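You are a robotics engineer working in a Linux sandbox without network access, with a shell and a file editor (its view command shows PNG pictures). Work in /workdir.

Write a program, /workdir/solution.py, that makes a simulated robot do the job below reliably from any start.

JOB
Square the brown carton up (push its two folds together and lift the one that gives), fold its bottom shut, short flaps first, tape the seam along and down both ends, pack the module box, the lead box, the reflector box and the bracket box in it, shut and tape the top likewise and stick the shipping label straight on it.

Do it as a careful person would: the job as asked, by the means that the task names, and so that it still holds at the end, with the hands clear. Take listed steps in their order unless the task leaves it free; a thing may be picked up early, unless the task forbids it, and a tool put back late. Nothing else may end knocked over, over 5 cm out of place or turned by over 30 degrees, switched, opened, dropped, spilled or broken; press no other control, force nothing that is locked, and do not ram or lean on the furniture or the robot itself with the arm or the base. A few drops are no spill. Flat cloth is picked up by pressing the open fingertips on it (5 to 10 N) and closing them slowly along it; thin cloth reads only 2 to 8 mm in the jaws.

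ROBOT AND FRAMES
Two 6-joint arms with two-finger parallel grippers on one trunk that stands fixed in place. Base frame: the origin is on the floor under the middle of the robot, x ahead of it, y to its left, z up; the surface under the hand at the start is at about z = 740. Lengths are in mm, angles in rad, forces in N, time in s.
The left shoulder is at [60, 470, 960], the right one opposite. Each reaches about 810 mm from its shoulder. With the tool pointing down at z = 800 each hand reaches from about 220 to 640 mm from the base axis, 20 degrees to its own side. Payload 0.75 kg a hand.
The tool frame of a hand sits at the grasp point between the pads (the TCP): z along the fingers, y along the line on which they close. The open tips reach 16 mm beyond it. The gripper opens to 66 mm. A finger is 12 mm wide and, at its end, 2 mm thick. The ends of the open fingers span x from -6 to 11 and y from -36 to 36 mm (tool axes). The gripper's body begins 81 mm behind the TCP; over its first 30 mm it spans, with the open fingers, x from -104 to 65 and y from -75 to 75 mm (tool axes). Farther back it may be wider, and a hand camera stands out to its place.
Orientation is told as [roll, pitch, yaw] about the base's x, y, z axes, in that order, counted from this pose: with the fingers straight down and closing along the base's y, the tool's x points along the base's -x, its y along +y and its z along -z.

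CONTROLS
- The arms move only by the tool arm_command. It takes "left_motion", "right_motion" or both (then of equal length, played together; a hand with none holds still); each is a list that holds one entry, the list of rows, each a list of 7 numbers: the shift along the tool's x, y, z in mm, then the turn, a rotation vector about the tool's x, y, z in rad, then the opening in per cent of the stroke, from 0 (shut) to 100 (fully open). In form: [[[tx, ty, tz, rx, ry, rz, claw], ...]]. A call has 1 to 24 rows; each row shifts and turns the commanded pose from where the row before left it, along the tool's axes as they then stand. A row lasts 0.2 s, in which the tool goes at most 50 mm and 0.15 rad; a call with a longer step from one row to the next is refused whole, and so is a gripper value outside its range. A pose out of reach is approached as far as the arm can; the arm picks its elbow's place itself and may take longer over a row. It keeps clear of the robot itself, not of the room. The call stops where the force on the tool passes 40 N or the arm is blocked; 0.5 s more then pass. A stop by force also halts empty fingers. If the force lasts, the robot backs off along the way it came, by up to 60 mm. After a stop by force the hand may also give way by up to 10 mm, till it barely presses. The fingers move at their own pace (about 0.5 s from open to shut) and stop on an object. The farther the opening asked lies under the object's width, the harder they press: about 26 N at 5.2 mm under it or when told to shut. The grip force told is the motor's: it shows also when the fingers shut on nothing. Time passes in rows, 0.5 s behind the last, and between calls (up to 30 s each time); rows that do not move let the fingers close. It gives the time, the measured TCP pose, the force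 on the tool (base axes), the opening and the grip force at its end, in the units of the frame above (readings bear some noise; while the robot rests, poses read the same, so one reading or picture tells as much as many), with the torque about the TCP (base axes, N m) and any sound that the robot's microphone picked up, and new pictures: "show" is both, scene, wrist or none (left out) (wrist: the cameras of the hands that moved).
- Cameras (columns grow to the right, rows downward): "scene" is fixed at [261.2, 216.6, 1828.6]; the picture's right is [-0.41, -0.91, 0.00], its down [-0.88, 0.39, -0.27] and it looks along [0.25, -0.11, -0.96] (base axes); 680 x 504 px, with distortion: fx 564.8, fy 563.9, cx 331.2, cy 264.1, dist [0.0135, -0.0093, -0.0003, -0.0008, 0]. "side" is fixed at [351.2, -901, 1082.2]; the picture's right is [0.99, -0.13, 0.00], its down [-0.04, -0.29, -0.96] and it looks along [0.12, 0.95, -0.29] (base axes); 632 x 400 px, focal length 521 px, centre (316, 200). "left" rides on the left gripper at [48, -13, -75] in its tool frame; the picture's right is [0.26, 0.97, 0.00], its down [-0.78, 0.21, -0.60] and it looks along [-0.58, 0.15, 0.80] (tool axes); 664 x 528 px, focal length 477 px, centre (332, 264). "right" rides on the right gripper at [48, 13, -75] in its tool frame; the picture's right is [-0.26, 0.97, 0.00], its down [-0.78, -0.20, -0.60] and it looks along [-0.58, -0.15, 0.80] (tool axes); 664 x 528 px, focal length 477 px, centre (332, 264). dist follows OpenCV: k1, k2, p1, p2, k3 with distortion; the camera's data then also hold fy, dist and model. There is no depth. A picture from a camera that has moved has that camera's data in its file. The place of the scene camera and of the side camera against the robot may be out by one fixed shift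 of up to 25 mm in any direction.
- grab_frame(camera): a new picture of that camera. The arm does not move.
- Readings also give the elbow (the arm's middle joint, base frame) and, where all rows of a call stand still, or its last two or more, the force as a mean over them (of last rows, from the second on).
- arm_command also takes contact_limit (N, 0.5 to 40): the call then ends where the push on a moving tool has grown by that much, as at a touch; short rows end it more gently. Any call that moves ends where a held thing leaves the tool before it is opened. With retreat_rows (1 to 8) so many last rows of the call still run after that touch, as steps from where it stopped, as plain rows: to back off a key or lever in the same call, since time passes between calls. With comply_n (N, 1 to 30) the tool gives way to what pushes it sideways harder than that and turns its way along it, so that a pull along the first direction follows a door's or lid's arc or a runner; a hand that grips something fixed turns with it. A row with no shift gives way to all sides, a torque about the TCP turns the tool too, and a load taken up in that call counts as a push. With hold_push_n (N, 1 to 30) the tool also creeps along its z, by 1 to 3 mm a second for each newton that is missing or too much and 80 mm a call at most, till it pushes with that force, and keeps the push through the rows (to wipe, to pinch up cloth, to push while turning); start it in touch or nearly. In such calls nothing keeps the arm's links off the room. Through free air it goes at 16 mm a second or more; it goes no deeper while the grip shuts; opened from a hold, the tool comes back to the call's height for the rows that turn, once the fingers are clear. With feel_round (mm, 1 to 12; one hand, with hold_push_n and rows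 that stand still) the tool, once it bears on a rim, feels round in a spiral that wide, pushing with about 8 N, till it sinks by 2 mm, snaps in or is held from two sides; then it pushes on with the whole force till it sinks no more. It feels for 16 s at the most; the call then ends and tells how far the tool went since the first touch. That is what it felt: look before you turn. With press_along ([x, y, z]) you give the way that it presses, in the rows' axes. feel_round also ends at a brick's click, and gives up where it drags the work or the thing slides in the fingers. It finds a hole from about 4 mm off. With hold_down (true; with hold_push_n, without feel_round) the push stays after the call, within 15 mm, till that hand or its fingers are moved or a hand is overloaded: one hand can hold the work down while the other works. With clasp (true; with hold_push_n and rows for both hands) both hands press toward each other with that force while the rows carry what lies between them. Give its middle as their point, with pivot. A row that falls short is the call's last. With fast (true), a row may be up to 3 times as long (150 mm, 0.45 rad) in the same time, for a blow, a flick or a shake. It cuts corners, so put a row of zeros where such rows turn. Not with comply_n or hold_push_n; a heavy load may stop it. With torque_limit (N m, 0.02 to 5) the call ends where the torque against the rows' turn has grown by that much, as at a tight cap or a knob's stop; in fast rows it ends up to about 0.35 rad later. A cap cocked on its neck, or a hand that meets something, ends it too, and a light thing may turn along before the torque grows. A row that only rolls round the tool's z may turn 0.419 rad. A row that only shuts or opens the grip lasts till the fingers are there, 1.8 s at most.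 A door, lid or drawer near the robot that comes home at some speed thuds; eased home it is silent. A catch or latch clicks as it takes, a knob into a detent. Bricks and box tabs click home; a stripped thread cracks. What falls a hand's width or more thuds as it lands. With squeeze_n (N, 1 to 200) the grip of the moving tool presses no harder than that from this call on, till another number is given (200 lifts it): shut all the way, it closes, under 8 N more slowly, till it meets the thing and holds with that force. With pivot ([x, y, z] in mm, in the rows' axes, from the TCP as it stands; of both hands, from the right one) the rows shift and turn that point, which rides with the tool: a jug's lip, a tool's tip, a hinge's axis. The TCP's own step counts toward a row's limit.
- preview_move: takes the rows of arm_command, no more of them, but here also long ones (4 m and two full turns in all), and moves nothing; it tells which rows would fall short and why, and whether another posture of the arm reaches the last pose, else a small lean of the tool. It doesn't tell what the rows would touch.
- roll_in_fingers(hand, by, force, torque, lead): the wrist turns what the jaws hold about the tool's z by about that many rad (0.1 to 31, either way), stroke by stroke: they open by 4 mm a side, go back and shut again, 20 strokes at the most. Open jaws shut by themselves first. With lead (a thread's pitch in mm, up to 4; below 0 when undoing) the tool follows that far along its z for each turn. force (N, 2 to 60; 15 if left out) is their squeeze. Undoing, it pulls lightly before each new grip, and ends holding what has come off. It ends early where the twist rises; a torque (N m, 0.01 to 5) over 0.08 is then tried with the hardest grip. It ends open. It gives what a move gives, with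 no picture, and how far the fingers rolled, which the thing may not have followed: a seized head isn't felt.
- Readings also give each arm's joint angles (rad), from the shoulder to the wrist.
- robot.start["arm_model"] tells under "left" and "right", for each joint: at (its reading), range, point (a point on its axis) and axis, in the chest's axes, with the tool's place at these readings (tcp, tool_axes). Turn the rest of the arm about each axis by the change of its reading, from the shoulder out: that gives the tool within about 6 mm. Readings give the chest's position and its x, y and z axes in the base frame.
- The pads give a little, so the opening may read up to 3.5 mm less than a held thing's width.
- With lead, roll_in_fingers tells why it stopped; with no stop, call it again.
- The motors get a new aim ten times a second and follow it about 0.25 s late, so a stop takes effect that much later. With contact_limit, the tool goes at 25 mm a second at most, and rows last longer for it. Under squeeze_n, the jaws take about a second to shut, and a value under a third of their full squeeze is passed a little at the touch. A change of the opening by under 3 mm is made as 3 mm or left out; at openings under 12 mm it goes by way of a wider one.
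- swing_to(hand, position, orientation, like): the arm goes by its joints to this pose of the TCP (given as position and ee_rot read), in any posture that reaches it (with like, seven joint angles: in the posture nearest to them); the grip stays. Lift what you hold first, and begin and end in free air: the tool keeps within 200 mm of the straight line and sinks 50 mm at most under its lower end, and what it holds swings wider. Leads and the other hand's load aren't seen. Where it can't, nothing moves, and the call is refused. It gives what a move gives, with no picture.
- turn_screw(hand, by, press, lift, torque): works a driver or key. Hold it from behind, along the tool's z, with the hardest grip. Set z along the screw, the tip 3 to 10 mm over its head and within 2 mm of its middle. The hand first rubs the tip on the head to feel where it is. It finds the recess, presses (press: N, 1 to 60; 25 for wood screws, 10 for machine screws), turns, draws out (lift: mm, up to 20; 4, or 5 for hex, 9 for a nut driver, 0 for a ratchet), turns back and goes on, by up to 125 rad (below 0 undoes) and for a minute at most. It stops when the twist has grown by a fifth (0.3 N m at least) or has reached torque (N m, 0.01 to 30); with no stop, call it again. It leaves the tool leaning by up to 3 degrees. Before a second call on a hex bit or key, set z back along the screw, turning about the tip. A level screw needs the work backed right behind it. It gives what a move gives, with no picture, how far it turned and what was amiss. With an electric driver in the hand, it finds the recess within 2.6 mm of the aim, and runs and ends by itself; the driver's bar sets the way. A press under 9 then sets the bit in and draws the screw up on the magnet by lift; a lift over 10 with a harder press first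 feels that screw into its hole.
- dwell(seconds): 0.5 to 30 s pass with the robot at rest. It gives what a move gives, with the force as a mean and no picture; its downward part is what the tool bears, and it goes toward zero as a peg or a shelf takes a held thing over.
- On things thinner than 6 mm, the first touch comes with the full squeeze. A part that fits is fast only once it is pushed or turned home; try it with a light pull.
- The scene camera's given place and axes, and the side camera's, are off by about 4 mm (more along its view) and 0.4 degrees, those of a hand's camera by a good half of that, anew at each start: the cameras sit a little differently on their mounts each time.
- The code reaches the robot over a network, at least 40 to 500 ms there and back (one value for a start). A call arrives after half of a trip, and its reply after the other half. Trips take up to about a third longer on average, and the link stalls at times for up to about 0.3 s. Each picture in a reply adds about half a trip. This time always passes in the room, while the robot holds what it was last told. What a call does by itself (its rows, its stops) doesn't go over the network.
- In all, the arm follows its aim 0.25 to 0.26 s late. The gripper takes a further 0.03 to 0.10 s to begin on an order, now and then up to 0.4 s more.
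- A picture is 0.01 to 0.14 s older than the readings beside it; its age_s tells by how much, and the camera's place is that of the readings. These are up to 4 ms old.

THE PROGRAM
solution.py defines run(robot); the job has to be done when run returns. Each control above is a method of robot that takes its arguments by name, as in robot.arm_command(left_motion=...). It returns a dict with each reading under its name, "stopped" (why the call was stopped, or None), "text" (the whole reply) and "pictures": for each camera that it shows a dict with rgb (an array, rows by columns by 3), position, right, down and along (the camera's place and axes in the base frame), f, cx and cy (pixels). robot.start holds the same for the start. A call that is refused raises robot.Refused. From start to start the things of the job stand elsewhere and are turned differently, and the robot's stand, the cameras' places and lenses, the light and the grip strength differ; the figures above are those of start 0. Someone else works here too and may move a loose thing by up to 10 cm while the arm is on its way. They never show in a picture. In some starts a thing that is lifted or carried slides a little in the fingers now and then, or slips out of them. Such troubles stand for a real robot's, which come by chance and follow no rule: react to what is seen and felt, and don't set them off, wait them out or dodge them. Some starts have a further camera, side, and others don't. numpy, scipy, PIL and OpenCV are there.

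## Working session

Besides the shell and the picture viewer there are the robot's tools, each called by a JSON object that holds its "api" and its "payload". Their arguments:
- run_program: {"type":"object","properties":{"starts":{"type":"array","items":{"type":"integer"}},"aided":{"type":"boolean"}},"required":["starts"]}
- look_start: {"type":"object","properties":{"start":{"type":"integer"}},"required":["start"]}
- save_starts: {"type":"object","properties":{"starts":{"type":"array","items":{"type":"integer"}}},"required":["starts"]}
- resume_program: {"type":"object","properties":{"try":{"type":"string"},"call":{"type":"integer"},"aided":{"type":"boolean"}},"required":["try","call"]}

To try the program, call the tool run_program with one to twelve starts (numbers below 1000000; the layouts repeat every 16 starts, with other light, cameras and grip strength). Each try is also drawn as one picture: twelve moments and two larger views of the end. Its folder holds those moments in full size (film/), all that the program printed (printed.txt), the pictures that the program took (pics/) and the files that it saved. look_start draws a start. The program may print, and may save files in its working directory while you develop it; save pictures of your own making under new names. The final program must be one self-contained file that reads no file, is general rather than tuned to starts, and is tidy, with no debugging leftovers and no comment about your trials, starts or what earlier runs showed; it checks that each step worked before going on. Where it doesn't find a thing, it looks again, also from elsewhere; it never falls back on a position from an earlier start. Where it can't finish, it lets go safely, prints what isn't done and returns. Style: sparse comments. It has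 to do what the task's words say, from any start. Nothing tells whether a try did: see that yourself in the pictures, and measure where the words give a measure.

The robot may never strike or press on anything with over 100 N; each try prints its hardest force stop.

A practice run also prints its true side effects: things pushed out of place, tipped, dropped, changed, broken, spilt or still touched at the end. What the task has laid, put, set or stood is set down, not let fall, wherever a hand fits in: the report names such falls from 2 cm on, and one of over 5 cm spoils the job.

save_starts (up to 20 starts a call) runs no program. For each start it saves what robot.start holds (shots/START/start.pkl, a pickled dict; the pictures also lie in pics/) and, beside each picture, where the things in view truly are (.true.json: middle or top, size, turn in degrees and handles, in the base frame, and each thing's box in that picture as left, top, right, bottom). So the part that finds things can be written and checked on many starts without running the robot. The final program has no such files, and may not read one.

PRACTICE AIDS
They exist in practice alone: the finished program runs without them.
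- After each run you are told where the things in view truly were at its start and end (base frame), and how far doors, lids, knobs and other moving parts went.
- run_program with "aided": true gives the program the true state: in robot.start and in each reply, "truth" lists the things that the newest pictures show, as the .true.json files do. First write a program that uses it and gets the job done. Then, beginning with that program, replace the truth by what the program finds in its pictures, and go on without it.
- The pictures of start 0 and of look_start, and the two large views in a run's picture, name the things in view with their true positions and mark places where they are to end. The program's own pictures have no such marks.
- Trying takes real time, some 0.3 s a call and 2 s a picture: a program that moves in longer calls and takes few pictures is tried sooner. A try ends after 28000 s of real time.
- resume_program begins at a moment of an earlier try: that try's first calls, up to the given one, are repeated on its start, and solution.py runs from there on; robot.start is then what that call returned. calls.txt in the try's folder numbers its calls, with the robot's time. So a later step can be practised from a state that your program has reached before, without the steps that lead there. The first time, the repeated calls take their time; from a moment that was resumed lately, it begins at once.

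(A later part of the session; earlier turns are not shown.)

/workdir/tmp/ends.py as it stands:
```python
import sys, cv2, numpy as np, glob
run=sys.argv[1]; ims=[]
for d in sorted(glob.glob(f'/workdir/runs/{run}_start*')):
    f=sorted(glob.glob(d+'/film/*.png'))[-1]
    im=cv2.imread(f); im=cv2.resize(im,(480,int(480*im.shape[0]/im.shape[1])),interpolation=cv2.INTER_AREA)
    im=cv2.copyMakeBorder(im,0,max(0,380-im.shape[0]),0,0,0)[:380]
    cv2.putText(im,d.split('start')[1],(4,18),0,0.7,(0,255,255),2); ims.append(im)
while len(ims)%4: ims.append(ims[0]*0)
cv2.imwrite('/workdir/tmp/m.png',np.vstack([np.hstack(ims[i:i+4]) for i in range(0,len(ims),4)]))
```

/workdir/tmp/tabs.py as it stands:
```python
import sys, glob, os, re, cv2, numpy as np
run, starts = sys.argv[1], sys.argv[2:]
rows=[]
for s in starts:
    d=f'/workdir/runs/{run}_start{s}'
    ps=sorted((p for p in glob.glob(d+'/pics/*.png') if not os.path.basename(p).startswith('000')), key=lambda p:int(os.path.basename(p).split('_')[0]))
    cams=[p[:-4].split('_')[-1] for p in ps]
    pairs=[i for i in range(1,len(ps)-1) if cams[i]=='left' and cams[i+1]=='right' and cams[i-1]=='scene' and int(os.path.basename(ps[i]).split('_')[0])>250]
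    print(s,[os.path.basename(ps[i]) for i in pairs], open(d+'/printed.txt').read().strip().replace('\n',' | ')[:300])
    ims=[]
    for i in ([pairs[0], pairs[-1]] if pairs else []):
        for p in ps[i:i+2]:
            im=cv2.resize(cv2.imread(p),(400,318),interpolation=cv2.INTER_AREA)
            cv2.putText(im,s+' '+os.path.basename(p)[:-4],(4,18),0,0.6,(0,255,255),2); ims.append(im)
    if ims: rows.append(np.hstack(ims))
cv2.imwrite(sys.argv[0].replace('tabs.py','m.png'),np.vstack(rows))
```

{"api": "run_program", "payload": {"starts": [171,172,173,174,175,176,177,178,179,180,181,182]}}

```text
start 171: the program ran to its end; ended at 2259 s after 827 calls; force stops 0; side effects: none; picture: runs/137_start171/film.png
truly, at the start (base frame, mm): brown carton middle [425.0, 55.0, 742.0], turned -90.0 degrees; module box middle [315.0, 315.0, 758.0], turned -88.0 degrees; brown carton inside top [380.0, 55.0, 818.0], turned -90.0 degrees; lead box middle [408.0, 321.0, 755.0], turned 24.0 degrees; reflector box middle [430.0, 435.0, 751.0], turned -18.0 degrees; bracket box middle [387.0, -498.0, 756.0], turned 164.0 degrees; shipping label middle [555.0, 270.0, 815.0], turned -90.0 degrees; label feeder middle [581.0, 270.0, 777.0], turned -90.0 degrees; brown carton back bottom flap middle [336.0, -95.0, 751.0], turned to 0.0 degrees (shut 90.0, open 0.0); brown carton left wall middle [425.0, 90.0, 748.0], turned to 2.0 degrees (shut 90.0, open 0.0); brown carton left bottom flap middle [340.0, 90.0, 748.0], turned to 0.0 degrees (shut 90.0, open 0.0); brown carton right bottom flap middle [340.0, -130.0, 744.0], turned to -0.0 degrees (shut 90.0, open 0.0); brown carton left top flap middle [510.0, 90.0, 748.0], turned to 0.0 degrees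 (shut 90.0, open 0.0); brown carton back wall middle [425.0, -95.0, 751.0], turned to 178.0 degrees (shut 90.0, open 0.0); brown carton front bottom flap middle [336.0, 55.0, 742.0], turned to 0.0 degrees (shut 90.0, open 0.0); brown carton right wall middle [425.0, -130.0, 744.0], turned to 2.0 degrees (shut 90.0, open 0.0)
truly, at the end (base frame, mm): brown carton middle [383.0, -56.0, 792.0], turned 143.0 degrees; module box middle [452.0, 45.0, 765.0], turned 144.0 degrees; brown carton inside top [429.0, 5.0, 748.0], turned 143.0 degrees; lead box middle [406.0, -21.0, 758.0], turned -126.0 degrees; reflector box middle [411.0, -14.0, 784.0], turned 54.0 degrees; bracket box middle [409.0, -17.0, 811.0], turned 54.0 degrees; shipping label middle [406.0, -19.0, 845.0], turned -127.0 degrees
truly, parts that move: brown carton back bottom flap turns from 90 (shut) to 0 (open) degrees: 0 at the start, -7.4 to 90.3 on the way, 90 at the end; brown carton left wall turns from 90 (shut) to 0 (open) degrees: 2 at the start, 2 to 124.4 on the way, 88.2 at the end; brown carton left bottom flap turns from 90 (shut) to 0 (open) degrees: 0 at the start, 0 to 140.9 on the way, 89.7 at the end; brown carton right bottom flap turns from 90 (shut) to 0 (open) degrees: -0 at the start, -0 to 139.8 on the way, 89.7 at the end; brown carton left top flap turns from 90 (shut) to 0 (open) degrees: 0 at the start, 0 to 136.8 on the way, 90 at the end; brown carton back wall turns from 90 (shut) to 0 (open) degrees: 178 at the start, 55.6 to 178 on the way, 91.8 at the end; brown carton front bottom flap turns from 90 (shut) to 0 (open) degrees: 0 at the start, -1.1 to 90.4 on the way, 90 at the end; brown carton right wall turns from 90 (shut) to 0 (open) degrees: 2 at the start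, 2 to 124.4 on the way, 88.2 at the end

start 172: the program ran to its end; ended at 1816 s after 770 calls; force stops 0; side effects: none; picture: runs/137_start172/film.png
truly, at the start (base frame, mm): brown carton middle [428.0, 97.0, 742.0], turned -71.0 degrees; module box middle [378.0, 320.0, 758.0], turned -80.0 degrees; brown carton inside top [386.0, 82.0, 818.0], turned -71.0 degrees; lead box middle [484.0, 361.0, 755.0], turned -14.0 degrees; reflector box middle [497.0, 474.0, 751.0], turned 7.0 degrees; bracket box middle [534.0, -449.0, 756.0], turned -41.0 degrees; shipping label middle [637.0, 297.0, 815.0], turned -79.0 degrees; brown carton back bottom flap middle [394.0, -74.0, 751.0], turned to 0.0 degrees (shut 90.0, open 0.0); brown carton front bottom flap middle [345.0, 68.0, 742.0], turned to 0.0 degrees (shut 90.0, open 0.0); brown carton left bottom flap middle [337.0, 102.0, 748.0], turned to 0.0 degrees (shut 90.0, open 0.0); brown carton right bottom flap middle [409.0, -106.0, 744.0], turned to -0.0 degrees (shut 90.0, open 0.0); brown carton back wall middle [478.0, -44.0, 751.0], turned to 178.0 degrees (shut 90.0, open 0.0); brown carton left wall middle [417.0, 130.0, 748.0], turned to 2.0 degrees (shut 90.0, open 0.0); brown carton right wall middle [490.0, -78.0, 744.0], turned to 2.0 degrees (shut 90.0, open 0.0); brown carton left top flap middle [497.0, 158.0, 748.0], turned to 0.0 degrees (shut 90.0, open 0.0); brown carton back top flap middle [562.0, -15.0, 751.0], turned to 0.0 degrees (shut 90.0, open 0.0)
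truly, at the end (base frame, mm): brown carton middle [349.0, -69.0, 792.0], turned 140.0 degrees; module box middle [427.0, 25.0, 765.0], turned -41.0 degrees; brown carton inside top [399.0, -10.0, 748.0], turned 140.0 degrees; lead box middle [374.0, -34.0, 758.0], turned -130.0 degrees; reflector box middle [377.0, -28.0, 784.0], turned 50.0 degrees; bracket box middle [374.0, -30.0, 811.0], turned -129.0 degrees; shipping label middle [416.0, 15.0, 845.0], turned -129.0 degrees
truly, parts that move: brown carton back bottom flap turns from 90 (shut) to 0 (open) degrees: 0 at the start, -6.9 to 90.3 on the way, 90 at the end; brown carton front bottom flap turns from 90 (shut) to 0 (open) degrees: 0 at the start, -1.5 to 90.3 on the way, 90 at the end; brown carton left bottom flap turns from 90 (shut) to 0 (open) degrees: 0 at the start, 0 to 140.8 on the way, 89.7 at the end; brown carton right bottom flap turns from 90 (shut) to 0 (open) degrees: -0 at the start, -0 to 141.9 on the way, 89.7 at the end; brown carton back wall turns from 90 (shut) to 0 (open) degrees: 178 at the start, 56.5 to 178 on the way, 92.4 at the end; brown carton left wall turns from 90 (shut) to 0 (open) degrees: 2 at the start, 2 to 123.5 on the way, 87.6 at the end; brown carton right wall turns from 90 (shut) to 0 (open) degrees: 2 at the start, 2 to 123.5 on the way, 87.6 at the end; brown carton left top flap turns from 90 (shut) to 0 (open) degrees: 0 at the start, 0 to 136.7 on the way, 90 at the end

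start 173: the program ran to its end; ended at 2214 s after 830 calls; force stops 0; side effects: none; picture: runs/137_start173/film.png
truly, at the start (base frame, mm): brown carton middle [425.0, 55.0, 742.0], turned -90.0 degrees; module box middle [305.0, 272.0, 758.0], turned -105.0 degrees; brown carton inside top [380.0, 55.0, 818.0], turned -90.0 degrees; lead box middle [445.0, 244.0, 755.0], turned 174.0 degrees; reflector box middle [401.0, 463.0, 751.0], turned 10.0 degrees; bracket box middle [419.0, -461.0, 756.0], turned 79.0 degrees; shipping label middle [555.0, 270.0, 815.0], turned -90.0 degrees; label feeder middle [581.0, 270.0, 777.0], turned -90.0 degrees; brown carton back bottom flap middle [336.0, -95.0, 751.0], turned to 0.0 degrees (shut 90.0, open 0.0); brown carton back wall middle [425.0, -95.0, 751.0], turned to 178.0 degrees (shut 90.0, open 0.0); brown carton right bottom flap middle [340.0, -130.0, 744.0], turned to -0.0 degrees (shut 90.0, open 0.0); brown carton right wall middle [425.0, -130.0, 744.0], turned to 2.0 degrees (shut 90.0, open 0.0); brown carton front bottom flap middle [336.0, 55.0, 742.0], turned to 0.0 degrees (shut 90.0, open 0.0); brown carton left bottom flap middle [340.0, 90.0, 748.0], turned to 0.0 degrees (shut 90.0, open 0.0); brown carton back top flap middle [514.0, -95.0, 751.0], turned to 0.0 degrees (shut 90.0, open 0.0); brown carton left wall middle [425.0, 90.0, 748.0], turned to 2.0 degrees (shut 90.0, open 0.0)
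truly, at the end (base frame, mm): brown carton middle [355.0, -67.0, 792.0], turned 140.0 degrees; module box middle [437.0, 25.0, 765.0], turned -40.0 degrees; brown carton inside top [405.0, -8.0, 748.0], turned 140.0 degrees; lead box middle [383.0, -34.0, 758.0], turned 49.0 degrees; reflector box middle [384.0, -28.0, 784.0], turned 49.0 degrees; bracket box middle [386.0, -30.0, 811.0], turned -131.0 degrees; shipping label middle [423.0, 15.0, 845.0], turned -131.0 degrees
truly, parts that move: brown carton back bottom flap turns from 90 (shut) to 0 (open) degrees: 0 at the start, -7.3 to 90.6 on the way, 90 at the end; brown carton back wall turns from 90 (shut) to 0 (open) degrees: 178 at the start, 56 to 178 on the way, 90.2 at the end; brown carton right bottom flap turns from 90 (shut) to 0 (open) degrees: -0 at the start, -0 to 138.5 on the way, 89.7 at the end; brown carton right wall turns from 90 (shut) to 0 (open) degrees: 2 at the start, 2 to 124 on the way, 89.8 at the end; brown carton front bottom flap turns from 90 (shut) to 0 (open) degrees: 0 at the start, -1 to 90.7 on the way, 90 at the end; brown carton left bottom flap turns from 90 (shut) to 0 (open) degrees: 0 at the start, 0 to 140.9 on the way, 89.7 at the end; brown carton back top flap turns from 90 (shut) to 0 (open) degrees: 0 at the start, -97.1 to 90.4 on the way, 90.3 at the end; brown carton left wall turns from 90 (shut) to 0 (open) degrees: 2 at the start, 2 to 124 on the way, 89.8 at the end

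start 174: the program ran to its end; ended at 1942 s after 802 calls; force stops 0; side effects: none; picture: runs/137_start174/film.png
truly, at the start (base frame, mm): brown carton middle [439.0, 115.0, 742.0], turned -90.0 degrees; module box middle [376.0, 404.0, 758.0], turned -98.0 degrees; brown carton inside top [395.0, 115.0, 818.0], turned -90.0 degrees; lead box middle [511.0, 316.0, 755.0], turned -26.0 degrees; reflector box middle [514.0, 432.0, 751.0], turned 161.0 degrees; bracket box middle [437.0, -406.0, 756.0], turned -1.0 degrees; shipping label middle [636.0, 352.0, 815.0], turned -113.0 degrees; brown carton back bottom flap middle [351.0, -35.0, 751.0], turned to 0.0 degrees (shut 90.0, open 0.0); brown carton right bottom flap middle [355.0, -71.0, 744.0], turned to -0.0 degrees (shut 90.0, open 0.0); label feeder middle [660.0, 341.0, 777.0], turned -113.0 degrees; brown carton back wall middle [440.0, -35.0, 751.0], turned to 178.0 degrees (shut 90.0, open 0.0); brown carton front bottom flap middle [350.0, 114.0, 742.0], turned to 0.0 degrees (shut 90.0, open 0.0); brown carton right wall middle [440.0, -70.0, 744.0], turned to 2.0 degrees (shut 90.0, open 0.0); brown carton left wall middle [439.0, 150.0, 748.0], turned to 2.0 degrees (shut 90.0, open 0.0); brown carton left bottom flap middle [354.0, 150.0, 748.0], turned to 0.0 degrees (shut 90.0, open 0.0); brown carton left top flap middle [524.0, 150.0, 748.0], turned to 0.0 degrees (shut 90.0, open 0.0)
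truly, at the end (base frame, mm): brown carton middle [345.0, -64.0, 792.0], turned 139.0 degrees; module box middle [427.0, 23.0, 765.0], turned -44.0 degrees; brown carton inside top [396.0, -7.0, 748.0], turned 139.0 degrees; lead box middle [372.0, -33.0, 758.0], turned -132.0 degrees; reflector box middle [379.0, -27.0, 784.0], turned -132.0 degrees; bracket box middle [370.0, -32.0, 811.0], turned 48.0 degrees; shipping label middle [416.0, 17.0, 845.0], turned -131.0 degrees
truly, parts that move: brown carton back bottom flap turns from 90 (shut) to 0 (open) degrees: 0 at the start, -7.4 to 90.6 on the way, 90 at the end; brown carton right bottom flap turns from 90 (shut) to 0 (open) degrees: -0 at the start, -0 to 139.1 on the way, 89.7 at the end; brown carton back wall turns from 90 (shut) to 0 (open) degrees: 178 at the start, 53.7 to 178 on the way, 90.1 at the end; brown carton front bottom flap turns from 90 (shut) to 0 (open) degrees: 0 at the start, -1.1 to 90.7 on the way, 90 at the end; brown carton right wall turns from 90 (shut) to 0 (open) degrees: 2 at the start, 2 to 126.3 on the way, 89.9 at the end; brown carton left wall turns from 90 (shut) to 0 (open) degrees: 2 at the start, 2 to 126.3 on the way, 89.9 at the end; brown carton left bottom flap turns from 90 (shut) to 0 (open) degrees: 0 at the start, 0 to 141.6 on the way, 89.7 at the end; brown carton left top flap turns from 90 (shut) to 0 (open) degrees: 0 at the start, -0.2 to 136.7 on the way, 90 at the end

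start 175: the program ran to its end; ended at 2292 s after 850 calls; force stops 0; side effects: none; picture: runs/137_start175/film.png
truly, at the start (base frame, mm): brown carton middle [449.0, 54.0, 742.0], turned -92.0 degrees; module box middle [278.0, 418.0, 758.0], turned -91.0 degrees; brown carton inside top [404.0, 56.0, 818.0], turned -92.0 degrees; lead box middle [460.0, 279.0, 755.0], turned -127.0 degrees; reflector box middle [390.0, 435.0, 751.0], turned -119.0 degrees; bracket box middle [369.0, -460.0, 756.0], turned -141.0 degrees; shipping label middle [600.0, 267.0, 815.0], turned -97.0 degrees; brown carton back bottom flap middle [354.0, -92.0, 751.0], turned to 0.0 degrees (shut 90.0, open 0.0); brown carton back wall middle [443.0, -96.0, 751.0], turned to 178.0 degrees (shut 90.0, open 0.0); brown carton front bottom flap middle [360.0, 57.0, 742.0], turned to 0.0 degrees (shut 90.0, open 0.0); brown carton left bottom flap middle [365.0, 92.0, 748.0], turned to 0.0 degrees (shut 90.0, open 0.0); brown carton left wall middle [450.0, 89.0, 748.0], turned to 2.0 degrees (shut 90.0, open 0.0); brown carton back top flap middle [531.0, -99.0, 751.0], turned to 0.0 degrees (shut 90.0, open 0.0); brown carton front top flap middle [537.0, 51.0, 742.0], turned to 0.0 degrees (shut 90.0, open 0.0); brown carton left top flap middle [535.0, 86.0, 748.0], turned to 0.0 degrees (shut 90.0, open 0.0); label feeder middle [626.0, 264.0, 777.0], turned -97.0 degrees
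truly, at the end (base frame, mm): brown carton middle [359.0, -67.0, 792.0], turned 139.0 degrees; module box middle [439.0, 27.0, 765.0], turned 139.0 degrees; brown carton inside top [410.0, -9.0, 748.0], turned 139.0 degrees; lead box middle [384.0, -31.0, 758.0], turned -132.0 degrees; reflector box middle [390.0, -27.0, 784.0], turned -131.0 degrees; bracket box middle [389.0, -31.0, 811.0], turned 49.0 degrees; shipping label middle [429.0, 16.0, 845.0], turned -131.0 degrees
truly, parts that move: brown carton back bottom flap turns from 90 (shut) to 0 (open) degrees: 0 at the start, -8 to 90.3 on the way, 90 at the end; brown carton back wall turns from 90 (shut) to 0 (open) degrees: 178 at the start, 55.2 to 178 on the way, 90.1 at the end; brown carton front bottom flap turns from 90 (shut) to 0 (open) degrees: 0 at the start, -2.2 to 90.3 on the way, 90 at the end; brown carton left bottom flap turns from 90 (shut) to 0 (open) degrees: 0 at the start, 0 to 140.1 on the way, 89.7 at the end; brown carton left wall turns from 90 (shut) to 0 (open) degrees: 2 at the start, 2 to 124.8 on the way, 89.9 at the end; brown carton back top flap turns from 90 (shut) to 0 (open) degrees: 0 at the start, -99.1 to 90.3 on the way, 90.3 at the end; brown carton front top flap turns from 90 (shut) to 0 (open) degrees: 0 at the start, -102.2 to 90.3 on the way, 90.2 at the end; brown carton left top flap turns from 90 (shut) to 0 (open) degrees: 0 at the start, 0 to 136.8 on the way, 90 at the end

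start 176: the program ran to its end; ended at 2086 s after 825 calls; force stops 0; side effects: none; picture: runs/137_start176/film.png
truly, at the start (base frame, mm): brown carton middle [414.0, 85.0, 742.0], turned -65.0 degrees; module box middle [348.0, 312.0, 758.0], turned -66.0 degrees; brown carton inside top [374.0, 66.0, 818.0], turned -65.0 degrees; lead box middle [496.0, 306.0, 755.0], turned 88.0 degrees; reflector box middle [594.0, 490.0, 751.0], turned -179.0 degrees; bracket box middle [415.0, -430.0, 756.0], turned 11.0 degrees; shipping label middle [661.0, 228.0, 815.0], turned -91.0 degrees; brown carton back bottom flap middle [398.0, -89.0, 751.0], turned to 0.0 degrees (shut 90.0, open 0.0); brown carton front bottom flap middle [334.0, 47.0, 742.0], turned to 0.0 degrees (shut 90.0, open 0.0); brown carton right bottom flap middle [416.0, -119.0, 744.0], turned to -0.0 degrees (shut 90.0, open 0.0); brown carton back wall middle [478.0, -51.0, 751.0], turned to 178.0 degrees (shut 90.0, open 0.0); brown carton left bottom flap middle [322.0, 80.0, 748.0], turned to 0.0 degrees (shut 90.0, open 0.0); brown carton left wall middle [399.0, 117.0, 748.0], turned to 2.0 degrees (shut 90.0, open 0.0); brown carton back top flap middle [558.0, -13.0, 751.0], turned to 0.0 degrees (shut 90.0, open 0.0); brown carton front top flap middle [494.0, 123.0, 742.0], turned to 0.0 degrees (shut 90.0, open 0.0); red tape gun middle [470.0, -245.0, 769.0], turned 14.0 degrees
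truly, at the end (base frame, mm): brown carton middle [347.0, -65.0, 792.0], turned 140.0 degrees; module box middle [427.0, 27.0, 765.0], turned -39.0 degrees; brown carton inside top [396.0, -6.0, 748.0], turned 140.0 degrees; lead box middle [374.0, -29.0, 758.0], turned 50.0 degrees; reflector box middle [376.0, -26.0, 784.0], turned 50.0 degrees; bracket box middle [377.0, -27.0, 811.0], turned -130.0 degrees; shipping label middle [417.0, 16.0, 845.0], turned -130.0 degrees
truly, parts that move: brown carton back bottom flap turns from 90 (shut) to 0 (open) degrees: 0 at the start, -7.5 to 90.3 on the way, 90 at the end; brown carton front bottom flap turns from 90 (shut) to 0 (open) degrees: 0 at the start, -1.3 to 90.3 on the way, 90 at the end; brown carton right bottom flap turns from 90 (shut) to 0 (open) degrees: -0 at the start, -0 to 141 on the way, 89.7 at the end; brown carton back wall turns from 90 (shut) to 0 (open) degrees: 178 at the start, 53.8 to 178 on the way, 90 at the end; brown carton left bottom flap turns from 90 (shut) to 0 (open) degrees: 0 at the start, 0 to 139.9 on the way, 89.7 at the end; brown carton left wall turns from 90 (shut) to 0 (open) degrees: 2 at the start, 2 to 126.2 on the way, 90 at the end; brown carton back top flap turns from 90 (shut) to 0 (open) degrees: 0 at the start, -98.3 to 90.3 on the way, 90.3 at the end; brown carton front top flap turns from 90 (shut) to 0 (open) degrees: 0 at the start, -100.5 to 90.3 on the way, 90.1 at the end
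pack: the reflector box lies otherwise than it did

start 177: the program ran to its end; ended at 2055 s after 740 calls; force stops 0; side effects: none; picture: runs/137_start177/film.png
truly, at the start (base frame, mm): brown carton middle [475.0, 155.0, 742.0], turned -90.0 degrees; module box middle [365.0, 415.0, 758.0], turned -88.0 degrees; brown carton inside top [430.0, 155.0, 818.0], turned -90.0 degrees; lead box middle [509.0, 433.0, 755.0], turned -116.0 degrees; reflector box middle [497.0, 560.0, 751.0], turned -174.0 degrees; bracket box middle [362.0, -408.0, 756.0], turned 43.0 degrees; shipping label middle [605.0, 370.0, 815.0], turned -90.0 degrees; label feeder middle [631.0, 370.0, 777.0], turned -90.0 degrees; brown carton left bottom flap middle [390.0, 190.0, 748.0], turned to 0.0 degrees (shut 90.0, open 0.0); brown carton left wall middle [475.0, 190.0, 748.0], turned to 2.0 degrees (shut 90.0, open 0.0); red tape gun middle [504.0, -210.0, 769.0], turned 0.0 degrees; brown carton front bottom flap middle [386.0, 155.0, 742.0], turned to 0.0 degrees (shut 90.0, open 0.0); brown carton left top flap middle [560.0, 190.0, 748.0], turned to 0.0 degrees (shut 90.0, open 0.0)
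truly, at the end (base frame, mm): brown carton middle [355.0, -95.0, 792.0], turned 151.0 degrees; module box middle [410.0, 10.0, 765.0], turned -30.0 degrees; brown carton inside top [391.0, -27.0, 748.0], turned 151.0 degrees; lead box middle [370.0, -54.0, 758.0], turned 62.0 degrees; reflector box middle [372.0, -53.0, 784.0], turned 61.0 degrees; bracket box middle [374.0, -55.0, 811.0], turned 61.0 degrees; shipping label middle [405.0, -1.0, 845.0], turned -119.0 degrees
truly, parts that move: brown carton left bottom flap turns from 90 (shut) to 0 (open) degrees: 0 at the start, 0 to 140.7 on the way, 89.7 at the end; brown carton left wall turns from 90 (shut) to 0 (open) degrees: 2 at the start, 2 to 123.1 on the way, 89.8 at the end; brown carton front bottom flap turns from 90 (shut) to 0 (open) degrees: 0 at the start, -0.6 to 90.3 on the way, 90 at the end; brown carton left top flap turns from 90 (shut) to 0 (open) degrees: 0 at the start, 0 to 136.7 on the way, 90 at the end; brown carton front top flap turns from 90 (shut) to 0 (open) degrees: 0 at the start, -99.4 to 90.3 on the way, 90.2 at the end; brown carton back wall turns from 90 (shut) to 0 (open) degrees: 178 at the start, 56.9 to 178 on the way, 90.2 at the end; brown carton back bottom flap turns from 90 (shut) to 0 (open) degrees: 0 at the start, -8 to 90.3 on the way, 90 at the end; brown carton back top flap turns from 90 (shut) to 0 (open) degrees: 0 at the start, -99.1 to 90.3 on the way, 90.3 at the end

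start 178: the program ran to its end; ended at 1863 s after 760 calls; force stops 0; side effects: none; picture: runs/137_start178/film.png
truly, at the start (base frame, mm): brown carton middle [434.0, 128.0, 742.0], turned -108.0 degrees; module box middle [379.0, 539.0, 758.0], turned 88.0 degrees; brown carton inside top [391.0, 142.0, 818.0], turned -108.0 degrees; lead box middle [351.0, 355.0, 755.0], turned -70.0 degrees; reflector box middle [652.0, 462.0, 751.0], turned 18.0 degrees; bracket box middle [300.0, -324.0, 756.0], turned 22.0 degrees; shipping label middle [594.0, 327.0, 815.0], turned -119.0 degrees; brown carton back bottom flap middle [304.0, 12.0, 751.0], turned to 0.0 degrees (shut 90.0, open 0.0); brown carton right bottom flap middle [297.0, -23.0, 744.0], turned to -0.0 degrees (shut 90.0, open 0.0); brown carton back wall middle [388.0, -15.0, 751.0], turned to 178.0 degrees (shut 90.0, open 0.0); brown carton front bottom flap middle [349.0, 155.0, 742.0], turned to 0.0 degrees (shut 90.0, open 0.0); brown carton left bottom flap middle [364.0, 187.0, 748.0], turned to 0.0 degrees (shut 90.0, open 0.0); brown carton left wall middle [445.0, 162.0, 748.0], turned to 2.0 degrees (shut 90.0, open 0.0); brown carton back top flap middle [473.0, -42.0, 751.0], turned to 0.0 degrees (shut 90.0, open 0.0); brown carton front top flap middle [519.0, 101.0, 742.0], turned to 0.0 degrees (shut 90.0, open 0.0); brown carton left top flap middle [525.0, 136.0, 748.0], turned to 0.0 degrees (shut 90.0, open 0.0)
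truly, at the end (base frame, mm): brown carton middle [346.0, -68.0, 792.0], turned 141.0 degrees; module box middle [422.0, 28.0, 765.0], turned 141.0 degrees; brown carton inside top [395.0, -9.0, 748.0], turned 141.0 degrees; lead box middle [371.0, -34.0, 758.0], turned -130.0 degrees; reflector box middle [374.0, -29.0, 784.0], turned -129.0 degrees; bracket box middle [375.0, -30.0, 811.0], turned -130.0 degrees; shipping label middle [414.0, 14.0, 845.0], turned -130.0 degrees
truly, parts that move: brown carton back bottom flap turns from 90 (shut) to 0 (open) degrees: 0 at the start, -7.7 to 90.3 on the way, 90 at the end; brown carton right bottom flap turns from 90 (shut) to 0 (open) degrees: -0 at the start, -0 to 140.6 on the way, 89.7 at the end; brown carton back wall turns from 90 (shut) to 0 (open) degrees: 178 at the start, 55.2 to 178 on the way, 90.1 at the end; brown carton front bottom flap turns from 90 (shut) to 0 (open) degrees: 0 at the start, -1.2 to 90.3 on the way, 90 at the end; brown carton left bottom flap turns from 90 (shut) to 0 (open) degrees: 0 at the start, 0 to 139.2 on the way, 89.7 at the end; brown carton left wall turns from 90 (shut) to 0 (open) degrees: 2 at the start, 2 to 124.8 on the way, 89.9 at the end; brown carton back top flap turns from 90 (shut) to 0 (open) degrees: 0 at the start, -99.2 to 90.4 on the way, 90.3 at the end; brown carton front top flap turns from 90 (shut) to 0 (open) degrees: 0 at the start, -100.5 to 90.3 on the way, 90.1 at the end

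start 179: the program ran to its end; ended at 1888 s after 764 calls; force stops 0; side effects: none; picture: runs/137_start179/film.png
truly, at the start (base frame, mm): brown carton middle [389.0, 115.0, 742.0], turned -110.0 degrees; module box middle [260.0, 458.0, 758.0], turned 68.0 degrees; brown carton inside top [347.0, 130.0, 818.0], turned -110.0 degrees; lead box middle [380.0, 381.0, 755.0], turned -32.0 degrees; reflector box middle [375.0, 489.0, 751.0], turned -90.0 degrees; bracket box middle [369.0, -328.0, 756.0], turned 10.0 degrees; shipping label middle [555.0, 377.0, 815.0], turned -107.0 degrees; brown carton back bottom flap middle [255.0, 4.0, 751.0], turned to 0.0 degrees (shut 90.0, open 0.0); brown carton back wall middle [339.0, -26.0, 751.0], turned to 178.0 degrees (shut 90.0, open 0.0); brown carton front bottom flap middle [306.0, 145.0, 742.0], turned to 0.0 degrees (shut 90.0, open 0.0); brown carton left bottom flap middle [321.0, 177.0, 748.0], turned to 0.0 degrees (shut 90.0, open 0.0); brown carton left wall middle [401.0, 148.0, 748.0], turned to 2.0 degrees (shut 90.0, open 0.0); brown carton back top flap middle [423.0, -56.0, 751.0], turned to 0.0 degrees (shut 90.0, open 0.0); brown carton front top flap middle [473.0, 85.0, 742.0], turned to 0.0 degrees (shut 90.0, open 0.0); brown carton left top flap middle [481.0, 120.0, 748.0], turned to 0.0 degrees (shut 90.0, open 0.0); red tape gun middle [491.0, -173.0, 769.0], turned 4.0 degrees
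truly, at the end (base frame, mm): brown carton middle [330.0, -52.0, 792.0], turned 148.0 degrees; module box middle [394.0, 52.0, 765.0], turned 148.0 degrees; brown carton inside top [371.0, 12.0, 748.0], turned 148.0 degrees; lead box middle [349.0, -14.0, 758.0], turned -122.0 degrees; reflector box middle [350.0, -11.0, 784.0], turned -122.0 degrees; bracket box middle [354.0, -13.0, 811.0], turned -122.0 degrees; shipping label middle [389.0, 38.0, 845.0], turned -123.0 degrees
truly, parts that move: brown carton back bottom flap turns from 90 (shut) to 0 (open) degrees: 0 at the start, -7.3 to 90.3 on the way, 90 at the end; brown carton back wall turns from 90 (shut) to 0 (open) degrees: 178 at the start, 57 to 178 on the way, 90.5 at the end; brown carton front bottom flap turns from 90 (shut) to 0 (open) degrees: 0 at the start, -2.1 to 90.3 on the way, 90 at the end; brown carton left bottom flap turns from 90 (shut) to 0 (open) degrees: 0 at the start, 0 to 139.9 on the way, 89.7 at the end; brown carton left wall turns from 90 (shut) to 0 (open) degrees: 2 at the start, 2 to 123 on the way, 89.5 at the end; brown carton back top flap turns from 90 (shut) to 0 (open) degrees: 0 at the start, -99 to 90.3 on the way, 90.3 at the end; brown carton front top flap turns from 90 (shut) to 0 (open) degrees: 0 at the start, -101.5 to 90.3 on the way, 90.2 at the end; brown carton left top flap turns from 90 (shut) to 0 (open) degrees: 0 at the start, -0.2 to 136.7 on the way, 90 at the end

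start 180: the program ran to its end; ended at 1949 s after 833 calls; force stops 0; side effects: none; picture: runs/137_start180/film.png
truly, at the start (base frame, mm): brown carton middle [475.0, 105.0, 742.0], turned -90.0 degrees; module box middle [410.0, 472.0, 758.0], turned 82.0 degrees; brown carton inside top [430.0, 105.0, 818.0], turned -90.0 degrees; lead box middle [669.0, 140.0, 755.0], turned 77.0 degrees; reflector box middle [529.0, 462.0, 751.0], turned 18.0 degrees; bracket box middle [380.0, -439.0, 756.0], turned 107.0 degrees; shipping label middle [605.0, 320.0, 815.0], turned -90.0 degrees; brown carton back bottom flap middle [386.0, -45.0, 751.0], turned to 0.0 degrees (shut 90.0, open 0.0); brown carton left bottom flap middle [390.0, 140.0, 748.0], turned to 0.0 degrees (shut 90.0, open 0.0); brown carton left wall middle [475.0, 140.0, 748.0], turned to 2.0 degrees (shut 90.0, open 0.0); brown carton front bottom flap middle [386.0, 105.0, 742.0], turned to 0.0 degrees (shut 90.0, open 0.0); brown carton back wall middle [475.0, -45.0, 751.0], turned to 178.0 degrees (shut 90.0, open 0.0); label feeder middle [631.0, 320.0, 777.0], turned -90.0 degrees; brown carton left top flap middle [560.0, 140.0, 748.0], turned to 0.0 degrees (shut 90.0, open 0.0); brown carton front top flap middle [564.0, 105.0, 742.0], turned to 0.0 degrees (shut 90.0, open 0.0); brown carton back top flap middle [564.0, -45.0, 751.0], turned to 0.0 degrees (shut 90.0, open 0.0)
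truly, at the end (base frame, mm): brown carton middle [348.0, -67.0, 792.0], turned 141.0 degrees; module box middle [422.0, 29.0, 765.0], turned 143.0 degrees; brown carton inside top [397.0, -7.0, 748.0], turned 141.0 degrees; lead box middle [374.0, -34.0, 758.0], turned 50.0 degrees; reflector box middle [374.0, -25.0, 784.0], turned 52.0 degrees; shipping label middle [418.0, 18.0, 845.0], turned -129.0 degrees
truly, parts that move: brown carton back bottom flap turns from 90 (shut) to 0 (open) degrees: 0 at the start, -7 to 90.3 on the way, 90 at the end; brown carton left bottom flap turns from 90 (shut) to 0 (open) degrees: 0 at the start, 0 to 141.4 on the way, 89.7 at the end; brown carton left wall turns from 90 (shut) to 0 (open) degrees: 2 at the start, 2 to 123.8 on the way, 89.7 at the end; brown carton front bottom flap turns from 90 (shut) to 0 (open) degrees: 0 at the start, -0.5 to 90.3 on the way, 90 at the end; brown carton back wall turns from 90 (shut) to 0 (open) degrees: 178 at the start, 56.2 to 178 on the way, 90.3 at the end; brown carton left top flap turns from 90 (shut) to 0 (open) degrees: 0 at the start, -0.2 to 136.7 on the way, 90 at the end; brown carton front top flap turns from 90 (shut) to 0 (open) degrees: 0 at the start, -99.6 to 90.3 on the way, 90.1 at the end; brown carton back top flap turns from 90 (shut) to 0 (open) degrees: 0 at the start, -98.1 to 90.3 on the way, 90.3 at the end

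start 181: the program ran to its end; ended at 1864 s after 803 calls; force stops 0; side effects: none; picture: runs/137_start181/film.png
truly, at the start (base frame, mm): brown carton middle [397.0, 156.0, 742.0], turned -86.0 degrees; module box middle [350.0, 440.0, 758.0], turned -79.0 degrees; brown carton inside top [352.0, 153.0, 818.0], turned -86.0 degrees; lead box middle [591.0, 152.0, 755.0], turned 21.0 degrees; reflector box middle [460.0, 347.0, 751.0], turned 139.0 degrees; bracket box middle [334.0, -355.0, 756.0], turned 131.0 degrees; shipping label middle [569.0, 412.0, 815.0], turned -98.0 degrees; brown carton back bottom flap middle [318.0, 1.0, 751.0], turned to 0.0 degrees (shut 90.0, open 0.0); label feeder middle [594.0, 408.0, 777.0], turned -98.0 degrees; brown carton back wall middle [407.0, 7.0, 751.0], turned to 178.0 degrees (shut 90.0, open 0.0); brown carton front bottom flap middle [308.0, 151.0, 742.0], turned to 0.0 degrees (shut 90.0, open 0.0); brown carton left wall middle [395.0, 191.0, 748.0], turned to 2.0 degrees (shut 90.0, open 0.0); brown carton left bottom flap middle [310.0, 186.0, 748.0], turned to 0.0 degrees (shut 90.0, open 0.0); brown carton back top flap middle [495.0, 13.0, 751.0], turned to 0.0 degrees (shut 90.0, open 0.0); brown carton left top flap middle [479.0, 197.0, 748.0], turned to 0.0 degrees (shut 90.0, open 0.0); red tape gun middle [492.0, -162.0, 769.0], turned 10.0 degrees
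truly, at the end (base frame, mm): brown carton middle [335.0, -52.0, 792.0], turned 149.0 degrees; module box middle [394.0, 55.0, 765.0], turned -31.0 degrees; brown carton inside top [374.0, 13.0, 748.0], turned 149.0 degrees; lead box middle [353.0, -14.0, 758.0], turned -120.0 degrees; reflector box middle [356.0, -10.0, 784.0], turned 60.0 degrees; bracket box middle [355.0, -12.0, 811.0], turned 60.0 degrees; shipping label middle [387.0, 43.0, 845.0], turned -121.0 degrees
truly, parts that move: brown carton back bottom flap turns from 90 (shut) to 0 (open) degrees: 0 at the start, -7.4 to 90.3 on the way, 90 at the end; brown carton back wall turns from 90 (shut) to 0 (open) degrees: 178 at the start, 55.4 to 178 on the way, 92.6 at the end; brown carton front bottom flap turns from 90 (shut) to 0 (open) degrees: 0 at the start, -0.9 to 90.4 on the way, 90 at the end; brown carton left wall turns from 90 (shut) to 0 (open) degrees: 2 at the start, 2 to 124.6 on the way, 87.4 at the end; brown carton left bottom flap turns from 90 (shut) to 0 (open) degrees: 0 at the start, 0 to 140.5 on the way, 89.7 at the end; brown carton back top flap turns from 90 (shut) to 0 (open) degrees: 0 at the start, -98.1 to 90.3 on the way, 90.3 at the end; brown carton left top flap turns from 90 (shut) to 0 (open) degrees: 0 at the start, -0.4 to 136.7 on the way, 90 at the end; brown carton front top flap turns from 90 (shut) to 0 (open) degrees: 0 at the start, -101.7 to 90.3 on the way, 90.2 at the end

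start 182: the program ran to its end; ended at 2222 s after 836 calls; force stops 0; side effects: none; picture: runs/137_start182/film.png
truly, at the start (base frame, mm): brown carton middle [312.0, 40.0, 742.0], turned -87.0 degrees; module box middle [263.0, 326.0, 758.0], turned -70.0 degrees; brown carton inside top [267.0, 38.0, 818.0], turned -87.0 degrees; lead box middle [422.0, 255.0, 755.0], turned 1.0 degrees; reflector box middle [387.0, 405.0, 751.0], turned -109.0 degrees; bracket box middle [359.0, -483.0, 756.0], turned 117.0 degrees; shipping label middle [520.0, 286.0, 815.0], turned -82.0 degrees; label feeder middle [546.0, 290.0, 777.0], turned -82.0 degrees; brown carton back wall middle [320.0, -110.0, 751.0], turned to 178.0 degrees (shut 90.0, open 0.0); brown carton back top flap middle [409.0, -105.0, 751.0], turned to 0.0 degrees (shut 90.0, open 0.0); brown carton front top flap middle [401.0, 45.0, 742.0], turned to 0.0 degrees (shut 90.0, open 0.0); brown carton left wall middle [310.0, 75.0, 748.0], turned to 2.0 degrees (shut 90.0, open 0.0); brown carton back bottom flap middle [232.0, -115.0, 751.0], turned to 0.0 degrees (shut 90.0, open 0.0); brown carton left top flap middle [395.0, 80.0, 748.0], turned to 0.0 degrees (shut 90.0, open 0.0); brown carton front bottom flap middle [223.0, 35.0, 742.0], turned to 0.0 degrees (shut 90.0, open 0.0); brown carton left bottom flap middle [225.0, 70.0, 748.0], turned to 0.0 degrees (shut 90.0, open 0.0)
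truly, at the end (base frame, mm): brown carton middle [363.0, -69.0, 792.0], turned 142.0 degrees; module box middle [434.0, 29.0, 765.0], turned -36.0 degrees; brown carton inside top [410.0, -8.0, 748.0], turned 142.0 degrees; lead box middle [388.0, -33.0, 758.0], turned -128.0 degrees; reflector box middle [391.0, -22.0, 784.0], turned 53.0 degrees; bracket box middle [394.0, -24.0, 811.0], turned 53.0 degrees; shipping label middle [426.0, 20.0, 845.0], turned -127.0 degrees; sensor housing middle [375.0, 900.0, 751.0], turned -80.0 degrees
truly, parts that move: brown carton back wall turns from 90 (shut) to 0 (open) degrees: 178 at the start, 56.9 to 178 on the way, 91.5 at the end; brown carton back top flap turns from 90 (shut) to 0 (open) degrees: 0 at the start, -98.6 to 90.3 on the way, 90.3 at the end; brown carton front top flap turns from 90 (shut) to 0 (open) degrees: 0 at the start, -100.6 to 90.3 on the way, 90.1 at the end; brown carton left wall turns from 90 (shut) to 0 (open) degrees: 2 at the start, 2 to 123.1 on the way, 88.5 at the end; brown carton back bottom flap turns from 90 (shut) to 0 (open) degrees: 0 at the start, -7.7 to 90.3 on the way, 90 at the end; brown carton left top flap turns from 90 (shut) to 0 (open) degrees: 0 at the start, 0 to 136.7 on the way, 90 at the end; brown carton front bottom flap turns from 90 (shut) to 0 (open) degrees: 0 at the start, -2.1 to 90.3 on the way, 90 at the end; brown carton left bottom flap turns from 90 (shut) to 0 (open) degrees: 0 at the start, 0 to 139.1 on the way, 89.7 at the end
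```

```bash
cd /workdir; python3 tmp/ends.py 137 && cp tmp/m.png tmp/e.png; python3 tmp/tabs.py 137 171 172 173 174 && cp tmp/m.png tmp/t1.png; python3 tmp/tabs.py 137 175 176 177 178 && cp tmp/m.png tmp/t2.png; python3 tmp/tabs.py 137 179 180 181 182 && cp tmp/m.png tmp/t3.png; ls runs/137_start180/pics | grep png | tail -50 | tr '\n' ' '
```

```text
171 ['379_left.png', '796_left.png'] 
172 ['375_left.png', '752_left.png'] 
173 ['375_left.png', '813_left.png'] 
174 ['395_left.png', '781_left.png'] 
175 ['374_left.png', '836_left.png'] 
176 ['411_left.png', '791_left.png'] pack: the reflector box lies otherwise than it did
177 ['376_left.png', '718_left.png'] 
178 ['364_left.png', '741_left.png'] 
179 ['364_left.png', '739_left.png'] 
180 ['371_left.png', '634_left.png', '816_left.png'] 
181 ['391_left.png', '782_left.png'] 
182 ['372_left.png', '821_left.png'] 
466_scene.png 471_scene.png 478_scene.png 486_scene.png 494_scene.png 500_scene.png 506_scene.png 513_scene.png 521_scene.png 526_left.png 531_left.png 541_scene.png 552_scene.png 553_scene.png 557_left.png 562_left.png 570_scene.png 582_scene.png 583_scene.png 587_right.png 592_right.png 599_scene.png 609_scene.png 610_scene.png 618_scene.png 628_scene.png 634_left.png 643_right.png 654_scene.png 679_scene.png 689_scene.png 698_scene.png 710_scene.png 727_scene.png 732_scene.png 745_scene.png 751_left.png 766_left.png 809_scene.png 810_scene.png 816_left.png 821_right.png 827_scene.png 833_scene.png 841_scene.png 842_scene.png 872_scene.png 873_scene.png 874_scene.png 875_scene.png 
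```

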